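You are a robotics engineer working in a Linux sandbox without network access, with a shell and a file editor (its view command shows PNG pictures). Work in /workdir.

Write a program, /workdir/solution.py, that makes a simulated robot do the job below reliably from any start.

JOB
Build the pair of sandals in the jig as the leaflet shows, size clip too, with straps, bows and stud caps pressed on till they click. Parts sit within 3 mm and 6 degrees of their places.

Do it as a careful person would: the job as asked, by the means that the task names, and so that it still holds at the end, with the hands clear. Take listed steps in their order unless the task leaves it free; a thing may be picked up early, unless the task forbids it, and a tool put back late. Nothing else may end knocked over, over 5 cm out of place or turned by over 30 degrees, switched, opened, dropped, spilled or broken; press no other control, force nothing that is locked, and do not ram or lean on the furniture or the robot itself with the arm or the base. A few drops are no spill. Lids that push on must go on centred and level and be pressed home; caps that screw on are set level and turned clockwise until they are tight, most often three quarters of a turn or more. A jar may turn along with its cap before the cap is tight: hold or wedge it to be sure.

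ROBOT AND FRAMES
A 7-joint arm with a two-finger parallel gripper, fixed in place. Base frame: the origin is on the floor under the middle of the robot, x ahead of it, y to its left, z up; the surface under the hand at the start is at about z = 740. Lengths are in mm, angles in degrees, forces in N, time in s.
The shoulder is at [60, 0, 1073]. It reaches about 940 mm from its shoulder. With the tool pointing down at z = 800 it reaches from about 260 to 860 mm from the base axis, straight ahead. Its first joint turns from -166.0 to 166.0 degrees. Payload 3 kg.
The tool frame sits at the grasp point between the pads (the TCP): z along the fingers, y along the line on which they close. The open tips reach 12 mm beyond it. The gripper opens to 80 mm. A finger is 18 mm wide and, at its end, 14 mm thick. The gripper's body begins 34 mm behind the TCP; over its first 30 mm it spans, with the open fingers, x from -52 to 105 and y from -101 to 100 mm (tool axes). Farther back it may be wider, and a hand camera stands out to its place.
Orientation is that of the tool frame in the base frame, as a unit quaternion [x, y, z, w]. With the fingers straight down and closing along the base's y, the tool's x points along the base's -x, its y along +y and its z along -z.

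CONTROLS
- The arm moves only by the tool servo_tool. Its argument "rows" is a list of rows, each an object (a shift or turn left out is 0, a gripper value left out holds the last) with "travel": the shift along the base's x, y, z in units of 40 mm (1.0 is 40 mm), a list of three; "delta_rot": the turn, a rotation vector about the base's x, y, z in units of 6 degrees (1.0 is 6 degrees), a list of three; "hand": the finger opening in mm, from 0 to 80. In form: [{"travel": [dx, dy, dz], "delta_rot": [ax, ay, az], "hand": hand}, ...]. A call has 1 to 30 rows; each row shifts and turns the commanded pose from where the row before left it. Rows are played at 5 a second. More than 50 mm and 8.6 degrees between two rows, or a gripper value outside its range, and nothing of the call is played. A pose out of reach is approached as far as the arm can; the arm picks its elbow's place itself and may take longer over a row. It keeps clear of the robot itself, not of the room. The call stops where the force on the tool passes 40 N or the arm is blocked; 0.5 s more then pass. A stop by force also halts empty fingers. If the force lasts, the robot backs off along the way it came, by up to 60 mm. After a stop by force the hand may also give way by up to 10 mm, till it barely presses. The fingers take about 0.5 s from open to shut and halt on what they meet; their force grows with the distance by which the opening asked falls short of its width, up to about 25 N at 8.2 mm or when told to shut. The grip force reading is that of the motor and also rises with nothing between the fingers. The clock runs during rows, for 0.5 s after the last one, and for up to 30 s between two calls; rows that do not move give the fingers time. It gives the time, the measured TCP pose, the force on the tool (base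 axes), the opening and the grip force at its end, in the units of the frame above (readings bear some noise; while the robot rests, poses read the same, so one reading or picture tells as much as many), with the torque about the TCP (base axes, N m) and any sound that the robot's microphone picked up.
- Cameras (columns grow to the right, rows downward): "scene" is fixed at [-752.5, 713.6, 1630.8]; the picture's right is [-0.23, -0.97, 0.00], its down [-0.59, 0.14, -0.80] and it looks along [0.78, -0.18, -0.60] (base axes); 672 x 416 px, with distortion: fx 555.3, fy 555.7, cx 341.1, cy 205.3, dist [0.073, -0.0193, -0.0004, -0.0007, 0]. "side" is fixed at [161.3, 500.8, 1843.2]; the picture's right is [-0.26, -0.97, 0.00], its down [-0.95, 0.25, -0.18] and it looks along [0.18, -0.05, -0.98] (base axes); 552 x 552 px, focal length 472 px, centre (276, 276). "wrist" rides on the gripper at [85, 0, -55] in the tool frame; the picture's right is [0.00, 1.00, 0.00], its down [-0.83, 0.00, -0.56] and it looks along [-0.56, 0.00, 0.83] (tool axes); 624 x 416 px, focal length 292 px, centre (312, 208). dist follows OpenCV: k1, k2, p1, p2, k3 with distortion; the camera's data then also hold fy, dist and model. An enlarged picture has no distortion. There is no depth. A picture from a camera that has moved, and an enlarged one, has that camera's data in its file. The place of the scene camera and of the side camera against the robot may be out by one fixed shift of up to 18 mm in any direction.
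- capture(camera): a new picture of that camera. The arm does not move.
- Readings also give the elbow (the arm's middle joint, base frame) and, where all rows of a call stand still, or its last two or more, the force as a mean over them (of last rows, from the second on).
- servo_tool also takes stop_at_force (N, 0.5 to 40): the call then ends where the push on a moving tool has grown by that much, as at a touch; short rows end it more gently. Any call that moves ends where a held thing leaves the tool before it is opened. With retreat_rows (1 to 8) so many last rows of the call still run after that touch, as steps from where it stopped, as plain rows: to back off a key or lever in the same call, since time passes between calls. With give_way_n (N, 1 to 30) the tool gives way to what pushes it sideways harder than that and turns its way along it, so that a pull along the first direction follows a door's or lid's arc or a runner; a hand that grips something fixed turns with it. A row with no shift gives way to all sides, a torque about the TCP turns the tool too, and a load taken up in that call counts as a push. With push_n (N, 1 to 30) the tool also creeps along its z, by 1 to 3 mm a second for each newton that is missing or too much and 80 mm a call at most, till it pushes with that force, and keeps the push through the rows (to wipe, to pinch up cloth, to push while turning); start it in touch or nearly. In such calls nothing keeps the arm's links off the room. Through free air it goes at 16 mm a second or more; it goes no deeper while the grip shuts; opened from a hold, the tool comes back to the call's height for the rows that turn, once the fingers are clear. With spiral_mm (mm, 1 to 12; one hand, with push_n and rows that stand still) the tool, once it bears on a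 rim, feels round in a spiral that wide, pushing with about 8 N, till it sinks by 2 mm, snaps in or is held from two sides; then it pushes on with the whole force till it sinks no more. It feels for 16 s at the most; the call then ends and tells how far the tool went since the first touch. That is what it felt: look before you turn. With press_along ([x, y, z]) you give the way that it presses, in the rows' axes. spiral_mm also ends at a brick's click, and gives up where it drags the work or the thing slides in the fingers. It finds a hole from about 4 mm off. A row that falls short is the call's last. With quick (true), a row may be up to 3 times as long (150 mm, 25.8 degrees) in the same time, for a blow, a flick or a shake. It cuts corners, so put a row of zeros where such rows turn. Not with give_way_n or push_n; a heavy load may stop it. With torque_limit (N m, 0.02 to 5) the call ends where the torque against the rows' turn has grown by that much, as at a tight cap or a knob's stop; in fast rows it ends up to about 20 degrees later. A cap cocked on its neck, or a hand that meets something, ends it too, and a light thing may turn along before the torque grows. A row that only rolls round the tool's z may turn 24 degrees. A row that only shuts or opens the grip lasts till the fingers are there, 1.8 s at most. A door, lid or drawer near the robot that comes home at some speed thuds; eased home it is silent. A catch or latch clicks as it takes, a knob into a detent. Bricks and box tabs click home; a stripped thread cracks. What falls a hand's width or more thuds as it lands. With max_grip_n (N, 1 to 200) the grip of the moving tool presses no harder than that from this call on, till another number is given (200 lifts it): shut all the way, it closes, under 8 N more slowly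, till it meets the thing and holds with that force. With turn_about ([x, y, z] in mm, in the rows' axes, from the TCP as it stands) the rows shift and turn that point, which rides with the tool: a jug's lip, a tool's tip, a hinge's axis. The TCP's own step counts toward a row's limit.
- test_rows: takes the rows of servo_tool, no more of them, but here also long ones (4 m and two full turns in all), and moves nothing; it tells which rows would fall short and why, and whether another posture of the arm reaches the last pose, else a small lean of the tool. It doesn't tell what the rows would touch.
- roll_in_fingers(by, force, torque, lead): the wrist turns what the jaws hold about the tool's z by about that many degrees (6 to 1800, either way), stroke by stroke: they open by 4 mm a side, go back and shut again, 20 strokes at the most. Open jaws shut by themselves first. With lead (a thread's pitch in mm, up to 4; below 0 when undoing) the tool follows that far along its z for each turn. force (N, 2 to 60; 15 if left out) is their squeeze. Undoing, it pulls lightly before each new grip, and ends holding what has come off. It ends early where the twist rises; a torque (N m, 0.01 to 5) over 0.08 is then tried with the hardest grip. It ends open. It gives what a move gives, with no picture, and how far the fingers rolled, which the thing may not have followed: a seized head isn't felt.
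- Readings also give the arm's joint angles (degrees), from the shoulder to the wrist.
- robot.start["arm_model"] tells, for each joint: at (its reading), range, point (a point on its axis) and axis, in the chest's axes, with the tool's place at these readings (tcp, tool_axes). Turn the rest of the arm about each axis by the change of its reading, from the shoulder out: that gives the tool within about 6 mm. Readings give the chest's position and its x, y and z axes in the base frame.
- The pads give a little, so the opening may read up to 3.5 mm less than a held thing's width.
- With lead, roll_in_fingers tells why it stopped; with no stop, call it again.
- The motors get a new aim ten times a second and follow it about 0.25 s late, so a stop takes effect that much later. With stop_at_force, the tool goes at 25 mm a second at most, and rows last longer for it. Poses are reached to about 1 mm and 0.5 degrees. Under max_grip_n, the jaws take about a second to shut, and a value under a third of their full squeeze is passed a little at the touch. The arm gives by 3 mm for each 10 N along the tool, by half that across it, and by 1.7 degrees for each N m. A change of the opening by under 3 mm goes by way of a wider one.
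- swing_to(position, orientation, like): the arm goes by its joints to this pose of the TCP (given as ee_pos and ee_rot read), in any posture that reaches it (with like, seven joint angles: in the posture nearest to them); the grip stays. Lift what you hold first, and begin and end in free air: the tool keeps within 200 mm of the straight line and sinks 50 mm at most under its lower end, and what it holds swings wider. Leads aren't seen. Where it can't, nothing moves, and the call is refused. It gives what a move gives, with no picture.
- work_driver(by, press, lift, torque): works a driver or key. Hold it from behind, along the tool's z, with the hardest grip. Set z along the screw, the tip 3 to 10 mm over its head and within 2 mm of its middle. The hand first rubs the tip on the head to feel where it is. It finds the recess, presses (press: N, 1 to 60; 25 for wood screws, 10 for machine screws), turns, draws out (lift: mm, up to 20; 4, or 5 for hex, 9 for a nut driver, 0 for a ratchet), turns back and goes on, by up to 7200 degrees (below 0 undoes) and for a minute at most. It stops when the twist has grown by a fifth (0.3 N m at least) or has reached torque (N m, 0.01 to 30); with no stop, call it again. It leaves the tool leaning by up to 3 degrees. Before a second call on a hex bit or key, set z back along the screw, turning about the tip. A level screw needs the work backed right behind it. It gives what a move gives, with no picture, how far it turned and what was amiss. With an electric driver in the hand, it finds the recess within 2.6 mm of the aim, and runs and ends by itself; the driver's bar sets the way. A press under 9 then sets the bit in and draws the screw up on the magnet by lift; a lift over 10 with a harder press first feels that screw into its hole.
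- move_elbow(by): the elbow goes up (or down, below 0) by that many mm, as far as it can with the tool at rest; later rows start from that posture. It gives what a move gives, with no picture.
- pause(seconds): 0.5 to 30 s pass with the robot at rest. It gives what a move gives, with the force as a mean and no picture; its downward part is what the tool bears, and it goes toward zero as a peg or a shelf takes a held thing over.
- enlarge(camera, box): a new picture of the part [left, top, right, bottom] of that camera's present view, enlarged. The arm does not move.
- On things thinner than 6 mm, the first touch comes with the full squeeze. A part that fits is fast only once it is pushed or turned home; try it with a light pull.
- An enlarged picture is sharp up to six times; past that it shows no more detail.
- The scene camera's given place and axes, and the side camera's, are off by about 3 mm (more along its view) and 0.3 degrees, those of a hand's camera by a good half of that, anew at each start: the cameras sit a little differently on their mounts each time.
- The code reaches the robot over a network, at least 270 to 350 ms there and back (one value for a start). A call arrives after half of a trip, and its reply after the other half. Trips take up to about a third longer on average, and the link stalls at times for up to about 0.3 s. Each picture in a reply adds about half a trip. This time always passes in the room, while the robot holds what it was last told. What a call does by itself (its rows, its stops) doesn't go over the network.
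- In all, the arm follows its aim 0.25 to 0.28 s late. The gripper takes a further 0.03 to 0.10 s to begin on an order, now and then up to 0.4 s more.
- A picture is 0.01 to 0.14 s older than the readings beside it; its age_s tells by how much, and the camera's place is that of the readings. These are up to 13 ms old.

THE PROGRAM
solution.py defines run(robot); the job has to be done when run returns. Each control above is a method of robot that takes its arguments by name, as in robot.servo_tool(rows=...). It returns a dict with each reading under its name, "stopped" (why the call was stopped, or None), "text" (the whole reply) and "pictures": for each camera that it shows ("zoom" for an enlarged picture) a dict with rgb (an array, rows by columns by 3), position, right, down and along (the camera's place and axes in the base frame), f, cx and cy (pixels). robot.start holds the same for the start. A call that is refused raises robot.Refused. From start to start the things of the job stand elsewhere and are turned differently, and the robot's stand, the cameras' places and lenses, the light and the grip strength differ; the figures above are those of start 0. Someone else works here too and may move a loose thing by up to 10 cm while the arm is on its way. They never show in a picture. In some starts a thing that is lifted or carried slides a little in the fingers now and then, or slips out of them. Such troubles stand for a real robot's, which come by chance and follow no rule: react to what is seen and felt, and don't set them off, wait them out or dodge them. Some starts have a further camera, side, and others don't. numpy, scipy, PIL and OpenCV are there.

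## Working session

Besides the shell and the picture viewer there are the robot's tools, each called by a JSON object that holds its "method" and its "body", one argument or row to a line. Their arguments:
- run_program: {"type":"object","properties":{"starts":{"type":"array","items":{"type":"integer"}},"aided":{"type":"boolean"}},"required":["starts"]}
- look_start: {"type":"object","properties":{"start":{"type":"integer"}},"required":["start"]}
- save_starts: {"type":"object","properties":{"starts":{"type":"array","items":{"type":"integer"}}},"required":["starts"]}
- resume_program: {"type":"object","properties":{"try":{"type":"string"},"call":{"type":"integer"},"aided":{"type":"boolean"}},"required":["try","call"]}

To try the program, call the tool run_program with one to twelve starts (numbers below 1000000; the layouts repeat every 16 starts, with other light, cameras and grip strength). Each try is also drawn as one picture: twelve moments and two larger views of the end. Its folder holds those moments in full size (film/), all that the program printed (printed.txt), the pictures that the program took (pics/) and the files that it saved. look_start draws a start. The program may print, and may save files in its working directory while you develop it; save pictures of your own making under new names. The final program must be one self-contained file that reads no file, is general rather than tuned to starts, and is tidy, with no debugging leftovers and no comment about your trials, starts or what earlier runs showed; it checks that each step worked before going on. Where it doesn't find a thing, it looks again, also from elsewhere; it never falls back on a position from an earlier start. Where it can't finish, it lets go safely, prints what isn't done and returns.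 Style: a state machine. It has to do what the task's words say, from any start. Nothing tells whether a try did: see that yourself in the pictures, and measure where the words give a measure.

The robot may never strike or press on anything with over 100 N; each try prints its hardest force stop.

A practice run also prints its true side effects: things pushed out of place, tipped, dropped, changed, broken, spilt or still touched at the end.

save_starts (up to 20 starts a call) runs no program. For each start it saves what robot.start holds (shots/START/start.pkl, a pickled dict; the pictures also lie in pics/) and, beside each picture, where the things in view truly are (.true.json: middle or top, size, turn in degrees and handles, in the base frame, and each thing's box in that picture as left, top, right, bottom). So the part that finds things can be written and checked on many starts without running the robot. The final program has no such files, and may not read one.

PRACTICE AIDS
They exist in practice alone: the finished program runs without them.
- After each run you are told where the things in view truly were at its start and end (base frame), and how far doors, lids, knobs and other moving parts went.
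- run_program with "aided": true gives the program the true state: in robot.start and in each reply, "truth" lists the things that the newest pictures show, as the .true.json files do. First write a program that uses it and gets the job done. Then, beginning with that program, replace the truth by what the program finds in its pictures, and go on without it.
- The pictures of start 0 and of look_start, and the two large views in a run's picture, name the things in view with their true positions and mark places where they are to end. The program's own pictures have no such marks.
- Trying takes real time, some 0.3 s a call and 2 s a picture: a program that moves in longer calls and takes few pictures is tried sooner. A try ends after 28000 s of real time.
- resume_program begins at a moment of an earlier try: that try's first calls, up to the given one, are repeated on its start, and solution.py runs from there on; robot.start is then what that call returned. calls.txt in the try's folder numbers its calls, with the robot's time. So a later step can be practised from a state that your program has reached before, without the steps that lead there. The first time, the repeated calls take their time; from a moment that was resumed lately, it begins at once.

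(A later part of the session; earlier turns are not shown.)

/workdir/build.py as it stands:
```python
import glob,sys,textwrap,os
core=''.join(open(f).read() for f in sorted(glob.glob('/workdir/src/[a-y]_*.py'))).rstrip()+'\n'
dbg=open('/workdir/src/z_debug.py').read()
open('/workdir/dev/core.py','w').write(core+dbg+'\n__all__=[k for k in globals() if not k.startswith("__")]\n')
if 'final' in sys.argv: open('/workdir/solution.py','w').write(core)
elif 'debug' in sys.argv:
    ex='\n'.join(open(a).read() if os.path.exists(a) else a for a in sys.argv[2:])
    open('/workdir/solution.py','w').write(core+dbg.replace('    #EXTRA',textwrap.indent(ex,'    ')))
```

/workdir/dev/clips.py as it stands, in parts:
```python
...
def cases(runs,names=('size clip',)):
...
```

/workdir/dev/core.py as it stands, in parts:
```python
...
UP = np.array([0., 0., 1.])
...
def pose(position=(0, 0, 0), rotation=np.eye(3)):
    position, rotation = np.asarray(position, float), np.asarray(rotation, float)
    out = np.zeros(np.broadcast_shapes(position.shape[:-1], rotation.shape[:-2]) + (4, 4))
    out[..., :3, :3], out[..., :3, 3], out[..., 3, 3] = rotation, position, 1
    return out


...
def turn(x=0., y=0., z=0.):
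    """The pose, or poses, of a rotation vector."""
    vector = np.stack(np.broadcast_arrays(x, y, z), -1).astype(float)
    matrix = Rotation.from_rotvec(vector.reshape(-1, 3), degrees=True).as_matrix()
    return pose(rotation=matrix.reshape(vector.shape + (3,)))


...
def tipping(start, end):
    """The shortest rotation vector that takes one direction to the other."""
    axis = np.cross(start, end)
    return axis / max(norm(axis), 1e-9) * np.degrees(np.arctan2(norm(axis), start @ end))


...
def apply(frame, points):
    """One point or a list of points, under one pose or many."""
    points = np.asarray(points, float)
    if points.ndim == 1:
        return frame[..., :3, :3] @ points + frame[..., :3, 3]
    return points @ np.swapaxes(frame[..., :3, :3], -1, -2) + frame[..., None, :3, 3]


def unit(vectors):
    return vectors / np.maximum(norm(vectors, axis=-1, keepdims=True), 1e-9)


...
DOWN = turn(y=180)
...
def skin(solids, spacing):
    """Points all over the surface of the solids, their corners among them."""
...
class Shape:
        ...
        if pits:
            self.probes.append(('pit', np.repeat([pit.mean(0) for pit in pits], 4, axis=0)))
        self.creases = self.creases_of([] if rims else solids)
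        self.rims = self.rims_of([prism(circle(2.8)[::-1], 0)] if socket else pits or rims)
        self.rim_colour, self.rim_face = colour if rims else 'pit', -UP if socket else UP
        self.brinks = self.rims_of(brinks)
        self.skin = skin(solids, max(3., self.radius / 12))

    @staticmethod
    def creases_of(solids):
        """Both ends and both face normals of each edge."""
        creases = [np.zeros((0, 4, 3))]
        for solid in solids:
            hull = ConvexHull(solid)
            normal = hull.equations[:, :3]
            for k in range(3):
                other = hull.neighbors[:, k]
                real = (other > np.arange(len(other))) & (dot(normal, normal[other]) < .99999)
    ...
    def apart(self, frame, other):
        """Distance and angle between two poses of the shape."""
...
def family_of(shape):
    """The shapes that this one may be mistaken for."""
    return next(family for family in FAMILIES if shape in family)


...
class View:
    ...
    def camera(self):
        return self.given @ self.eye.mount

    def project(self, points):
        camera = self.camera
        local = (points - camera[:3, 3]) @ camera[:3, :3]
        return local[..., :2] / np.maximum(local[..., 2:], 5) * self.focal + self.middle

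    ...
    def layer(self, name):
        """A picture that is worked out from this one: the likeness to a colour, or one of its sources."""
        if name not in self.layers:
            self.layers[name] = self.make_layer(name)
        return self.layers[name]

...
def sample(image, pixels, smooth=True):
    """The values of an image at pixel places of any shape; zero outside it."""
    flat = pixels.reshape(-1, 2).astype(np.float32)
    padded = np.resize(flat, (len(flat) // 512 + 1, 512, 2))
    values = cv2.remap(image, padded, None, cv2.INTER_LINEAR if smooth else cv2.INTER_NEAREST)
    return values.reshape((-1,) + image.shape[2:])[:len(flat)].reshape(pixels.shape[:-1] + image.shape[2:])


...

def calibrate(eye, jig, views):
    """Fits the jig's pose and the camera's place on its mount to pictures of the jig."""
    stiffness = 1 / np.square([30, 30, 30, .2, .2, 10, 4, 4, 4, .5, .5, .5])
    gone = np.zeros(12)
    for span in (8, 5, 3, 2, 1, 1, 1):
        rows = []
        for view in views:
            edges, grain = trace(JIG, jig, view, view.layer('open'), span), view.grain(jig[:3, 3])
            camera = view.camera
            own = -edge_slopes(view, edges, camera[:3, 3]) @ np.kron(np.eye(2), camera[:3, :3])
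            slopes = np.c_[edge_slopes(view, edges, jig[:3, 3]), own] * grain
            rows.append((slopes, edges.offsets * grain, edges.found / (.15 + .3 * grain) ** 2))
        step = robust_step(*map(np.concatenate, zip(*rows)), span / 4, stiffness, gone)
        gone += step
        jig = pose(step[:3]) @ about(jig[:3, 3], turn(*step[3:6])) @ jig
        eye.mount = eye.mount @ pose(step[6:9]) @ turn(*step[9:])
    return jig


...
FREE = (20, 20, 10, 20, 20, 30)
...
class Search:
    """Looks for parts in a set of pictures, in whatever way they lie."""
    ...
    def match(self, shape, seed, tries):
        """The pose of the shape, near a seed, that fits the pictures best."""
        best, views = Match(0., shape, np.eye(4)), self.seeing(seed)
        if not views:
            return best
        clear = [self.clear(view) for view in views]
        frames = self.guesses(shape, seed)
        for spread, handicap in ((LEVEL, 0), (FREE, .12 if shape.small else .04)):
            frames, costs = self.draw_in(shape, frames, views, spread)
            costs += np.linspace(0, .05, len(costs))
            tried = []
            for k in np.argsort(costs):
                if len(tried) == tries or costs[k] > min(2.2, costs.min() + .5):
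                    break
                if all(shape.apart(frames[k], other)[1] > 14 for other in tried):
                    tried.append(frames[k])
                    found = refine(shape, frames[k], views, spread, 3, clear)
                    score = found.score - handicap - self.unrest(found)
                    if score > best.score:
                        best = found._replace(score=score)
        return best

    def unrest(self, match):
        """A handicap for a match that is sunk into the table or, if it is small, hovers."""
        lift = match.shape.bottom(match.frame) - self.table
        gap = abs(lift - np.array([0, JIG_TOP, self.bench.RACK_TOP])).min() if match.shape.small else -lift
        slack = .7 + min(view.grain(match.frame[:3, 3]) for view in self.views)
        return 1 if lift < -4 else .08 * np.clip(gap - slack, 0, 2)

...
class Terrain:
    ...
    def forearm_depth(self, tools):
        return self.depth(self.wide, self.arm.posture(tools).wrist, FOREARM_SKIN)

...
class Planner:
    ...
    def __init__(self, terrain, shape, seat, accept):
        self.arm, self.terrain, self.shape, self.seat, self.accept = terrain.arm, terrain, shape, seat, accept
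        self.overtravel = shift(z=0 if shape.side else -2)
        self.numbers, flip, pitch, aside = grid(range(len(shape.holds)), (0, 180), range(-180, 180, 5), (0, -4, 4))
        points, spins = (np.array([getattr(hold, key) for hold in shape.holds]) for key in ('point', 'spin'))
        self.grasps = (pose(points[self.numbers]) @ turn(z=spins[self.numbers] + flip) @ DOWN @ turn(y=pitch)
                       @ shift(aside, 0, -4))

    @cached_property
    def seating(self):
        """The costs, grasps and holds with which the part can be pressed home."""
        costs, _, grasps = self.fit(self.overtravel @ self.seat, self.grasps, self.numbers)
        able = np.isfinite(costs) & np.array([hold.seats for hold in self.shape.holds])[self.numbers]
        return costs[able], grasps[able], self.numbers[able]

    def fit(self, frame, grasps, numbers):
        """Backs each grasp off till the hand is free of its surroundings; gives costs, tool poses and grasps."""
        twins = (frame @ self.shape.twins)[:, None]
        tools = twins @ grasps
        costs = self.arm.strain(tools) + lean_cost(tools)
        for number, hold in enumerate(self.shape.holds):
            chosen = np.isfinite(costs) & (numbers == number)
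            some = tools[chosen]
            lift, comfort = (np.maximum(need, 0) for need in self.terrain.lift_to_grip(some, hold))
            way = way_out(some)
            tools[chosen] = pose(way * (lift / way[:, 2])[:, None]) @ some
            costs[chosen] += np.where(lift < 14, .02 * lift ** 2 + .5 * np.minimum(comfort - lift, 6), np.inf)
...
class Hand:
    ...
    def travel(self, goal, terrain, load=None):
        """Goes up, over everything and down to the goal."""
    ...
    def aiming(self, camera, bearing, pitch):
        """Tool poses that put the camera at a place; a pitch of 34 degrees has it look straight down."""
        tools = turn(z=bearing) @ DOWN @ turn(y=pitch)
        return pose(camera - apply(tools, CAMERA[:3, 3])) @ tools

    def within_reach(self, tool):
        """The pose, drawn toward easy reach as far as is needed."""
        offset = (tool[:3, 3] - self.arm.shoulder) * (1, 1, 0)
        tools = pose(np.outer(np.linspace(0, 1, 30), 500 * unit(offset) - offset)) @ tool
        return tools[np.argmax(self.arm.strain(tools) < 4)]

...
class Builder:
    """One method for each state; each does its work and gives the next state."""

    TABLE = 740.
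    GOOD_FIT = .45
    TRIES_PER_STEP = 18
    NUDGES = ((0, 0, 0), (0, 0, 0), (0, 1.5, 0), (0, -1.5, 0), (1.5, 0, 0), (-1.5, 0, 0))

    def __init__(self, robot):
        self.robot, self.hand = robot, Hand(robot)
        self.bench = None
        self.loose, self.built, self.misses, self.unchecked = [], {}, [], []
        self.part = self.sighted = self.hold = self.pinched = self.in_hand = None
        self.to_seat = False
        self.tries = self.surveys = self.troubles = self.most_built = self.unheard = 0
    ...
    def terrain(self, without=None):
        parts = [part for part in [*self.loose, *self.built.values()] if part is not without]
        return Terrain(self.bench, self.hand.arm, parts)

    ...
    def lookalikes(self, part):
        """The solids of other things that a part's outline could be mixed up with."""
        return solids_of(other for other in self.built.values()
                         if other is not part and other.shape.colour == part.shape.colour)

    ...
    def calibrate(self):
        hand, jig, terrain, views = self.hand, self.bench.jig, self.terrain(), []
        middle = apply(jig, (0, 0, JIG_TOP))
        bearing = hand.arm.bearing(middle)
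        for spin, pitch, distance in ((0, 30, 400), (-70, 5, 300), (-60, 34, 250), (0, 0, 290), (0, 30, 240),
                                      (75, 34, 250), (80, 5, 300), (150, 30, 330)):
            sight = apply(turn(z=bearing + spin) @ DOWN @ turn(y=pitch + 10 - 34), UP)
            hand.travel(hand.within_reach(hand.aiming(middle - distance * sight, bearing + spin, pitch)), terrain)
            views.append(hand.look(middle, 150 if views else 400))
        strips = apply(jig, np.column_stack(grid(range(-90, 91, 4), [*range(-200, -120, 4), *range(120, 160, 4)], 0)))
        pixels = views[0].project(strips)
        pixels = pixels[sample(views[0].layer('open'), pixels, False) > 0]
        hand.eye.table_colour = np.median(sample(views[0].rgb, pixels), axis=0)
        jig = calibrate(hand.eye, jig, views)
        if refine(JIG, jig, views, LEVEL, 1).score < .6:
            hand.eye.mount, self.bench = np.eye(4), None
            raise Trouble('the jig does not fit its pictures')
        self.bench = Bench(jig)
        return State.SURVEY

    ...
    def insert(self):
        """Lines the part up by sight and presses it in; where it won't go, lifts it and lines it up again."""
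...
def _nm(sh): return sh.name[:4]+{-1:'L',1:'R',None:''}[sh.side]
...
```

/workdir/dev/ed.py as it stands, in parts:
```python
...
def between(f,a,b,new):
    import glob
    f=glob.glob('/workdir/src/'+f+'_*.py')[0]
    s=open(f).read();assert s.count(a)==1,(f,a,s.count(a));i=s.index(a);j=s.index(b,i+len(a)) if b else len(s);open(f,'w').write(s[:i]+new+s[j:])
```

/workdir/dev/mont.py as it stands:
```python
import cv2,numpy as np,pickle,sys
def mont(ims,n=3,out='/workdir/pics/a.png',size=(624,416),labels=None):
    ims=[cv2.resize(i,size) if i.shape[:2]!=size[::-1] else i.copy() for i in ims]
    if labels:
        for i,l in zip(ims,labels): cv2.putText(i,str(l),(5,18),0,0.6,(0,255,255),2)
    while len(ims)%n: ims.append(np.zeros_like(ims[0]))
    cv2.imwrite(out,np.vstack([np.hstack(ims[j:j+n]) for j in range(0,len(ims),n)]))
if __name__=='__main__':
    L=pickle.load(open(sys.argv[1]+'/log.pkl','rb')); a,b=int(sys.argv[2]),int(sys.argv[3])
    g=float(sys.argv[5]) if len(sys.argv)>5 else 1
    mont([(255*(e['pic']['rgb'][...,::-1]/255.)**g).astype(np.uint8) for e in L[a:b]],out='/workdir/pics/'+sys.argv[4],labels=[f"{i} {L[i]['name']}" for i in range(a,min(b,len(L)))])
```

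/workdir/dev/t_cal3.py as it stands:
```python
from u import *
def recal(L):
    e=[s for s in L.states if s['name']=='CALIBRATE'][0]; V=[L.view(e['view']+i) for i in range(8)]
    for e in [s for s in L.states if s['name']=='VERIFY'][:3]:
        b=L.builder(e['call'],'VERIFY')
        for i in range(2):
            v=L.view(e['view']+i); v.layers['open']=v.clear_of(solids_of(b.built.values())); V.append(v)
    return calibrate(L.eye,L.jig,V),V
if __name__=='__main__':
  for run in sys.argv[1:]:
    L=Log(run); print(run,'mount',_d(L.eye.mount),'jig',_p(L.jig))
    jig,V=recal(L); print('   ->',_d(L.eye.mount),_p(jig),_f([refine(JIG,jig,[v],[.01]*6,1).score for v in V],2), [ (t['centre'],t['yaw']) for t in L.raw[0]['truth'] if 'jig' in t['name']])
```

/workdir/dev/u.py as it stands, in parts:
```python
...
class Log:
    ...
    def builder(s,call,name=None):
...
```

```bash
cd /workdir && cat > /tmp/e3.py <<'E'
import sys; sys.path.insert(0,'dev'); from ed import *
between('e','''        for spin, pitch, distance in ((0, 30, 400)''','''            hand.travel(hand.within_reach(hand.aiming(middle''','''        for spin, pitch, aside, distance in self.CALIBRATION_VIEWS:
            sight = apply(turn(z=bearing + spin) @ DOWN @ turn(y=pitch + 10 - 34) @ turn(x=aside), UP)
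''')
sub('e','''    NUDGES = ''','''    CALIBRATION_VIEWS = ((0, 30, 0, 400), (-70, 5, 24, 300), (-60, 34, -22, 260), (0, 0, -26, 280), (0, 5, 26, 280),
                         (0, 30, 0, 240), (75, 34, 22, 260), (80, 5, -24, 300), (150, 30, 0, 330))
    NUDGES = ''')
sub('b','''def calibrate(eye, jig, views):''','''def shading(match, views):
    """How well the faces that are turned up are the bright ones in the pictures, from -1 to 1."""
    shape, agreement = match.shape, []
    for view in views:
        eye = apply(inv(match.frame), view.camera[:3, 3])
        rays = shape.fine_skin - eye
        nearest, upness = np.full(len(rays), np.inf), np.zeros(len(rays))
        for planes in shape.planes:
            closing = rays @ planes[:, :3].T
            reach = -(planes[:, :3] @ eye + planes[:, 3]) / closing
            enters, leaves = np.where(closing < 0, reach, 0), np.where(closing > 0, reach, np.inf)
            hit = enters.max(1) < np.minimum(leaves.min(1), nearest)
            nearest[hit], upness[hit] = enters[hit].max(1), planes[enters[hit].argmax(1), :3] @ match.frame[2, :3]
        lightness = sample(view.layer('lightness'), view.project(apply(match.frame, shape.fine_skin)))
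        agreement.append(unit(upness - upness.mean()) @ unit(lightness - lightness.mean()))
    return np.mean(agreement)


def calibrate(eye, jig, views):''')
sub('a','''    @staticmethod
    def creases_of''','''    @cached_property
    def planes(self):
        return [np.unique(ConvexHull(solid).equations.round(6), axis=0) for solid in self.solids]

    @cached_property
    def fine_skin(self):
        """Points close together, just under the surface."""
        return skin([solid + .06 * (solid.mean(0) - solid) for solid in self.solids], self.radius / 9)

    @staticmethod
    def creases_of''')
E
python3 /tmp/e3.py && python3 build.py && cd dev && cat > t_sh.py <<'E'
from u import *
from clips import cases
from t_cal3 import recal
import core
done=set()
for run,L,e,b,tr in cases(sys.argv[2:],sys.argv[1].split(',')):
    if e['view']>245: continue
    if run not in done: done.add(run); jig,_=recal(L)
    b.bench.table=jig[2,3]
    p=b.part; V=[L.view(e['view']+i) for i in range(3)]; S=Search(V,b.bench,b.lookalikes(p))
    R=[]; r0=core.refine
    def rr(*a,**k): m=r0(*a,**k); R.append(m._replace(score=m.score-S.unrest(m)-.12*(a[3]==FREE))); return m
    core.refine=rr; t=time.time()
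    [S.match(s,p.middle,36) for s in family_of(p.shape)]; core.refine=r0
    R.sort(key=lambda m:-m.score); K=[]
    for m in R:
        if len(K)<4 and all(x.shape is not m.shape or m.shape.apart(x.frame,m.frame)[1]>25 for x in K): K.append(m)
    tilt=lambda m:norm(tipping(UP,m.frame[:3,2]))
    print(run[-2:],f"v{e['view']}",tr and (tr['name'][-4:],tr['tilt']),' | '.join(f"{_nm(m.shape)} t{tilt(m):.0f} {m.score:.2f} sh {shading(m,V):.2f}" for m in K))
E
python3 t_sh.py "size clip,stud cap" 017_start23 017_start17 017_start18 017_start20 017_start21 015_start6
```

```text
23 v78 ('clip', 0) size t0 0.71 sh 0.89 | size t90 0.61 sh 0.59 | size t90 0.61 sh 0.67 | size t90 0.60 sh 0.52
23 v81 None stud t0 0.84 sh 0.47 | stud t90 0.52 sh 0.37 | stud t90 0.50 sh 0.36 | stud t90 0.45 sh 0.39
23 v154 None stud t0 0.86 sh 0.51 | stud t90 0.49 sh 0.40 | stud t90 0.47 sh 0.41 | stud t90 0.45 sh 0.40
23 v162 (' cap', 0) stud t0 0.90 sh 0.47 | stud t90 0.48 sh 0.35 | stud t90 0.46 sh 0.39 | stud t90 0.45 sh 0.37
23 v170 ('clip', 0) size t0 0.74 sh 0.88 | size t90 0.63 sh 0.59 | size t90 0.63 sh 0.60 | size t180 0.61 sh 0.45
23 v176 ('clip', 0) size t0 0.83 sh 0.94 | size t180 0.66 sh 0.53 | size t90 0.62 sh 0.63 | size t90 0.62 sh 0.66
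23 v182 ('clip', 90) size t90 0.75 sh 0.87 | size t90 0.62 sh 0.71 | size t0 0.56 sh 0.39 | size t90 0.56 sh 0.35
23 v186 None 
23 v199 ('clip', 90) size t90 0.74 sh 0.84 | size t90 0.60 sh 0.67 | size t0 0.56 sh 0.33 | size t90 0.55 sh 0.38
23 v214 ('clip', 90) size t90 0.69 sh 0.82 | size t90 0.61 sh 0.63 | size t90 0.57 sh 0.35 | size t90 0.55 sh 0.38
23 v238 ('clip', 90) size t90 0.76 sh 0.75 | size t90 0.70 sh 0.57 | size t90 0.69 sh 0.61 | size t90 0.67 sh 0.76
23 v241 ('clip', 90) size t90 0.66 sh 0.75 | size t90 0.63 sh 0.66 | size t90 0.51 sh 0.58 | size t90 0.51 sh 0.58
23 v244 ('clip', 90) size t90 0.75 sh 0.71 | size t90 0.69 sh 0.72 | size t90 0.65 sh 0.64 | size t90 0.62 sh 0.60
17 v77 ('clip', 0) size t0 0.80 sh 0.93 | size t180 0.66 sh 0.50 | size t0 0.58 sh 0.82 | size t90 0.56 sh 0.63
17 v144 None stud t0 0.93 sh 0.50 | size t90 0.48 sh 0.46 | size t90 0.47 sh 0.44 | stud t90 0.46 sh 0.40
17 v152 (' cap', 0) stud t0 0.89 sh 0.42 | stud t90 0.49 sh 0.31 | stud t90 0.47 sh 0.31 | stud t90 0.46 sh 0.34
17 v160 ('clip', 0) size t0 0.75 sh 0.90 | size t0 0.62 sh 0.79 | size t180 0.60 sh 0.43 | size t180 0.60 sh 0.54
17 v166 ('clip', 0) size t0 0.76 sh 0.91 | size t180 0.58 sh 0.44 | size t0 0.50 sh 0.80 | size t90 0.49 sh 0.61
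18 v79 (' cap', 0) stud t0 0.84 sh 0.46 | size t90 0.49 sh 0.40 | stud t90 0.46 sh 0.32 | stud t90 0.45 sh 0.36
18 v155 ('clip', 0) size t0 0.70 sh 0.86 | size t0 0.64 sh 0.71 | size t180 0.62 sh 0.47 | size t180 0.59 sh 0.33
18 v158 (' cap', 0) stud t0 0.89 sh 0.41 | size t90 0.47 sh 0.39 | stud t90 0.46 sh 0.32 | stud t90 0.45 sh 0.33
18 v166 None stud t0 0.89 sh 0.49 | size t90 0.46 sh 0.29 | size t90 0.43 sh 0.46 | size t90 0.42 sh 0.43
18 v174 ('clip', 0) size t0 0.69 sh 0.88 | size t0 0.68 sh 0.74 | size t180 0.65 sh 0.38 | size t180 0.64 sh 0.48
18 v188 ('clip', 0) size t0 0.65 sh 0.84 | size t180 0.58 sh 0.35 | size t90 0.57 sh 0.52 | size t180 0.55 sh 0.45
20 v144 (' cap', 0) stud t0 0.90 sh 0.25 | size t90 0.50 sh 0.35 | stud t90 0.47 sh 0.15 | stud t90 0.46 sh 0.24
20 v152 ('clip', 0) size t0 0.73 sh 0.93 | size t180 0.64 sh 0.48 | size t90 0.61 sh 0.56 | size t0 0.57 sh 0.85
20 v155 None stud t0 0.90 sh 0.41 | stud t90 0.48 sh 0.34 | size t90 0.47 sh 0.43 | stud t90 0.47 sh 0.29
20 v163 ('clip', 0) size t0 0.73 sh 0.93 | size t180 0.65 sh 0.50 | size t0 0.58 sh 0.84 | size t90 0.58 sh 0.55
21 v82 ('clip', 0) size t0 0.66 sh 0.86 | size t180 0.59 sh 0.50 | size t90 0.56 sh 0.60 | size t90 0.55 sh 0.56
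21 v85 None stud t0 0.88 sh 0.44 | stud t90 0.51 sh 0.31 | stud t90 0.48 sh 0.30 | size t90 0.47 sh 0.34
21 v158 None stud t0 0.86 sh 0.47 | stud t90 0.56 sh 0.38 | stud t90 0.51 sh 0.38 | stud t90 0.50 sh 0.33
21 v166 (' cap', 0) stud t0 0.92 sh 0.43 | stud t90 0.45 sh 0.35 | stud t90 0.44 sh 0.35 | size t90 0.43 sh 0.36
21 v174 ('clip', 0) size t0 0.67 sh 0.87 | size t180 0.62 sh 0.51 | size t0 0.58 sh 0.80 | size t90 0.57 sh 0.59
21 v184 ('clip', 0) size t0 0.58 sh 0.77 | size t180 0.47 sh 0.45 | size t90 0.45 sh 0.45 | size t90 0.42 sh 0.58
t6 v155 (' cap', 0) stud t0 0.93 sh 0.41 | stud t90 0.51 sh 0.29 | stud t90 0.50 sh 0.29 | stud t90 0.49 sh 0.24
t6 v161 None stud t0 0.91 sh 0.50 | stud t90 0.47 sh 0.38 | stud t90 0.47 sh 0.40 | stud t90 0.46 sh 0.35
t6 v167 None size t180 0.59 sh -0.02 | stud t90 0.58 sh -0.12 | size t88 0.53 sh -0.00 | stud t15 0.36 sh -0.01
t6 v170 None stud t90 0.81 sh 0.51 | stud t90 0.49 sh 0.47 | size t90 0.46 sh 0.40 | size t180 0.45 sh 0.39
t6 v173 (' cap', 90) stud t90 0.86 sh 0.57 | stud t90 0.57 sh 0.57 | stud t90 0.52 sh 0.49 | stud t27 0.50 sh 0.47
t6 v184 (' cap', 180) stud t0 0.74 sh 0.26 | stud t74 0.47 sh 0.15 | size t180 0.46 sh 0.22 | size t0 0.46 sh 0.04
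t6 v195 (' cap', 180) stud t0 0.76 sh 0.22 | stud t179 0.75 sh 0.28 | size t0 0.48 sh 0.04 | size t0 0.47 sh 0.04
t6 v201 (' cap', 90) stud t90 0.84 sh 0.27 | stud t90 0.61 sh 0.39 | size t90 0.48 sh 0.41 | stud t90 0.46 sh 0.34
t6 v209 None size t90 0.12 sh -0.12 | size t0 0.09 sh -0.03 | stud t90 0.08 sh -0.07 | size t90 0.05 sh -0.07
t6 v212 None stud t90 0.80 sh 0.50 | size t90 0.45 sh 0.25 | stud t90 0.44 sh 0.54 | size t90 0.44 sh 0.40
t6 v215 ('clip', 0) size t0 0.59 sh 0.85 | size t180 0.52 sh 0.46 | size t90 0.51 sh 0.33 | size t90 0.49 sh 0.48
t6 v218 None stud t90 0.77 sh 0.42 | stud t90 0.57 sh 0.39 | stud t17 0.45 sh 0.40 | stud t90 0.43 sh 0.44
t6 v221 None stud t90 0.83 sh 0.49 | stud t90 0.63 sh 0.48 | stud t19 0.53 sh 0.44 | stud t90 0.49 sh 0.48
t6 v224 None stud t90 0.83 sh 0.44 | stud t90 0.62 sh 0.38 | size t90 0.48 sh 0.22 | stud t19 0.48 sh 0.39
t6 v227 None stud t90 0.81 sh 0.44 | stud t90 0.49 sh 0.42 | stud t0 0.46 sh 0.43 | stud t90 0.46 sh 0.45
t6 v230 None stud t90 0.78 sh 0.48 | stud t90 0.65 sh 0.41 | stud t20 0.52 sh 0.45 | size t90 0.49 sh 0.25
t6 v233 None stud t90 0.82 sh 0.45 | stud t90 0.61 sh 0.40 | size t90 0.46 sh 0.22 | size t90 0.43 sh 0.28
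t6 v236 None stud t90 0.79 sh 0.44 | stud t90 0.51 sh 0.44 | size t90 0.48 sh 0.39 | stud t0 0.44 sh 0.44
t6 v239 None stud t90 0.81 sh 0.50 | stud t90 0.62 sh 0.44 | size t90 0.49 sh 0.25 | size t90 0.49 sh 0.33
```

```bash
cd /workdir && cat > /tmp/e4.py <<'E'
import sys; sys.path.insert(0,'dev'); from ed import *
sub('b','''                    score = found.score - handicap - self.unrest(found)
''','''                    score = found.score - handicap - self.unrest(found)
                    if shape.colour == 'gold' and score > .2:
                        score += .4 * (shading(found, views) - .4)
''')
E
python3 /tmp/e4.py && python3 build.py && cat dev/t_sv.py dev/t_plan.py
```

```text
from u import *
import multiprocessing as mp
cv2.setNumThreads(1)
def sv(d):
    L=Log(d);a=[e for e in L.states if e['name']=='SURVEY'][0];V=[L.view(n) for n in range(a['view'],(L.states+[dict(view=len(L.raw))])[[e is a for e in L.states].index(True)+1]['view'])]
    b=Builder.__new__(Builder);b.bench=Bench(L.jig);b.loose=[];b.built={};b.misses=[];b.surveys=b.tries=0
    class H:
        arm=L.arm;it=iter(V+V[:2])
        def look(s,*a): return next(s.it)
        def can_reach(s,T): return True
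        def __getattr__(s,n): return lambda *a,**k:np.eye(4)
    b.hand=H();t=time.time();b.survey();T=L.start.get('truth') or [];o=[]
    for tr in T:
        P=[p for p in b.loose if any(sh.name in tr['name'] for sh in family_of(p.shape))]
        p=min(P,key=lambda p:norm(p.middle-tr['centre']),default=None)
        if not p or norm(p.middle-tr['centre'])>7 or p.shape.radius>25 and p.shape.name not in tr['name']: o.append(f"MISS {tr['name']} {_f(apply(b.bench.to_jig,tr['centre']),0)} {p and _nm(p.shape)} {p and _f(p.middle-tr['centre'],0)}")
    X=[f'{_nm(p.shape)}({_f(apply(b.bench.to_jig,p.middle),0)})' for p in b.loose if min(norm(p.middle-tr['centre']) for tr in T)>7]
    print(d,'%.0fs'%(time.time()-t),len(b.loose),*o,'extra',*X,''.join(_nm(p.shape)[4:] for p in b.loose),flush=True)
    B=b.bench.__dict__;pickle.dump((B,[(_SH.index(p.shape),p.frame) for p in b.loose],L.start),open(f'/tmp/sv_{d}.pkl','wb'))
    return hmap(b.terrain())[40:400,50:650]
if __name__=='__main__':
    D=sys.argv[1:] or ['011_start0','012_start1']+[f'014_start{k}' for k in (2,4,5,6,7,10,13,14,15)]
    mont(mp.Pool(2).map(sv,D,1),3,size=(600,360),labels=D)
from u import *
import multiprocessing as mp
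cv2.setNumThreads(1)
def load(d):
    B,P,start=pickle.load(open(f'/tmp/sv_{d}.pkl','rb'));b=Builder.__new__(Builder);b.bench=bench=Bench(B['jig']);bench.__dict__.update(B);b.built={};b.arm=Arm(start)
    b.loose=[Part(_SH[k],T) for k,T in P]
    for p in b.loose:
        if p.shape.radius<25:
            t=min(start['truth'],key=lambda t:norm(t['centre']-p.middle));m=p.middle
            if p.shape is not BOW: p.shape=CLIP if 'clip' in t['name'] and norm(t['centre']-m)<8 else CAP
            p.frame=shift(*m[:2],bench.table)@turn(z=t['yaw'])
    return b
def go(d):
    b=load(d);o=[]
    for st in STEPS:
        c=[p for p in b.loose if p.shape is st.shape]
        if not c: o.append('missing');continue
        p=c[0];t=time.time();P=Planner(b.arm,b.terrain(p),st.shape,b.seat(st),lambda T:True);g,dr=P.choose(p.frame,True)
        if not g or not dr or g.cost>10: o.append(f"{_nm(st.shape)}({_f(apply(b.bench.to_jig,p.middle)[:2],0)}) "+(f"c{g.cost:.0f} w{g.hold.width:.0f} l{norm(tipping(-UP,g.tool[:3,2])):.0f}{'' if dr else ' VIA'}" if g else 'NONE')+(' %.0fs'%(time.time()-t) if time.time()-t>2 else ''))
        b.loose.remove(p);b.built[st.shape,st.side]=Part(st.shape,b.seat(st))
    print(d,' | '.join(o),flush=True)
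if __name__=='__main__':
    mp.Pool(2).map(go,sys.argv[1:] or [f[8:-4] for f in sorted(glob.glob('/tmp/sv_*.pkl'))],1)
```

```bash
cd /workdir/dev && python3 t_sv.py 017_start16 017_start17 017_start18 017_start19 017_start20 017_start21 017_start23 017_start30 014_start10 014_start13 014_start15 014_start6 && sed -i 's/Planner(b.arm,b.terrain(p)/Planner(b.terrain(p)/; s/b.arm=Arm(start)/b.hand=type("H",(),dict(arm=Arm(start)))/' t_plan.py && python3 t_plan.py 017_start16 017_start17 017_start18 017_start19 017_start20 017_start21 017_start23 017_start30 014_start10 014_start13 014_start15 014_start6; python3 - <<'E'
from u import *
L=Log('017_start18'); b=L.builder(622); T=b.terrain()
for e in L.E:
    if e['kind']=='move' and 619<=e['call']<=624:
        r=e['read']; F=pose(r['ee_pos'],Rotation.from_quat(r['ee_rot']).as_matrix()); print(e['call'],T.forearm_depth(F[None]),r.get('heard'),[k for k in r if 'leant' in k])
E
```

```text
017_start16 8s 17 MISS heel strap 338,236,8 toe  -5,12,7 extra toe (327,241,15) stud(-201,-198,5) LRLRRL
017_start17 11s 17 extra stud(-124,-203,5) LRRLLR
017_start18 10s 17 MISS heel strap 166,171,8 inst -4,-8,13 extra inst(169,163,21) stud(-92,-205,5) LRRLLR
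017_start19 9s 17 extra stud(-57,-145,4) LRLRLR
017_start20 10s 17 extra stud(202,-203,4) LRLRRL
017_start21 9s 17 extra stud(23,-172,5) LRRLRL
017_start23 9s 17 MISS pink bow 0,-152,5 bow -3,2,7 extra bow(-4,-153,12) stud(81,-150,5) RLLRRL
017_start30 12s 17 extra stud(-123,14,5) LRRLLR
014_start10 10s 17 extra stud(21,135,5) LRRLRL
014_start13 10s 17 extra stud(-85,-205,5) LRRLRL
014_start15 11s 17 extra stud(324,-196,4) LRLRRL
014_start6 11s 17 extra stud(196,-224,6) LRLRRL
017_start16 missing
017_start17 toe (267,175) c11 w16 l25 | heel(102,106) c12 w48 l23 | bow(-28,-150) c13 w12 l5 | size(-22,134) c4 w12 l15 VIA
017_start18 toe (257,162) c15 w54 l30 | missing | size(-16,188) c24 w16 l20 VIA
017_start20 heel(-291,151) c22 w3 l24 VIA
017_start19 heel(141,149) c9 w3 l9 VIA | heel(-213,85) c30 w48 l1 | size(188,-185) c7 w12 l5 VIA
017_start21 toe (309,215) c14 w54 l35 | heel(-392,178) c22 w3 l36 VIA
017_start23 heel(388,175) c1 w48 l21 VIA | bow(-89,-181) c11 w32 l15 | size(-12,150) c3 w12 l5 VIA
014_start10 bow(38,-143) c12 w12 l0 | bow(85,144) c14 w12 l5
017_start30 bow(-178,-179) c11 w12 l0 | bow(128,105) c11 w34 l0 VIA | size(66,114) c8 w12 l0 VIA
014_start13 heel(-72,-106) c13 w3 l3 VIA | size(-2,172) c12 w11 l20
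014_start15 heel(-268,143) c19 w48 l4 | heel(141,37) c9 w3 l11 VIA | bow(-30,-167) c12 w12 l10
014_start6 toe (342,156) c18 w16 l35 | heel(-105,144) c15 w3 l19 VIA | bow(260,167) c23 w34 l30 VIA
619 [8.06] None []
620 [8.09] None []
622 [10.15] pop ['the forearm leant on something, up to 43 N']
623 [12.08] None ['the forearm leant on something, up to 65 N']
624 [-24.02] None []
```

```bash
cd /workdir && python3 build.py debug && python3 -m pyflakes dev/core.py 2>/dev/null | head
```

```text
(no output)
```

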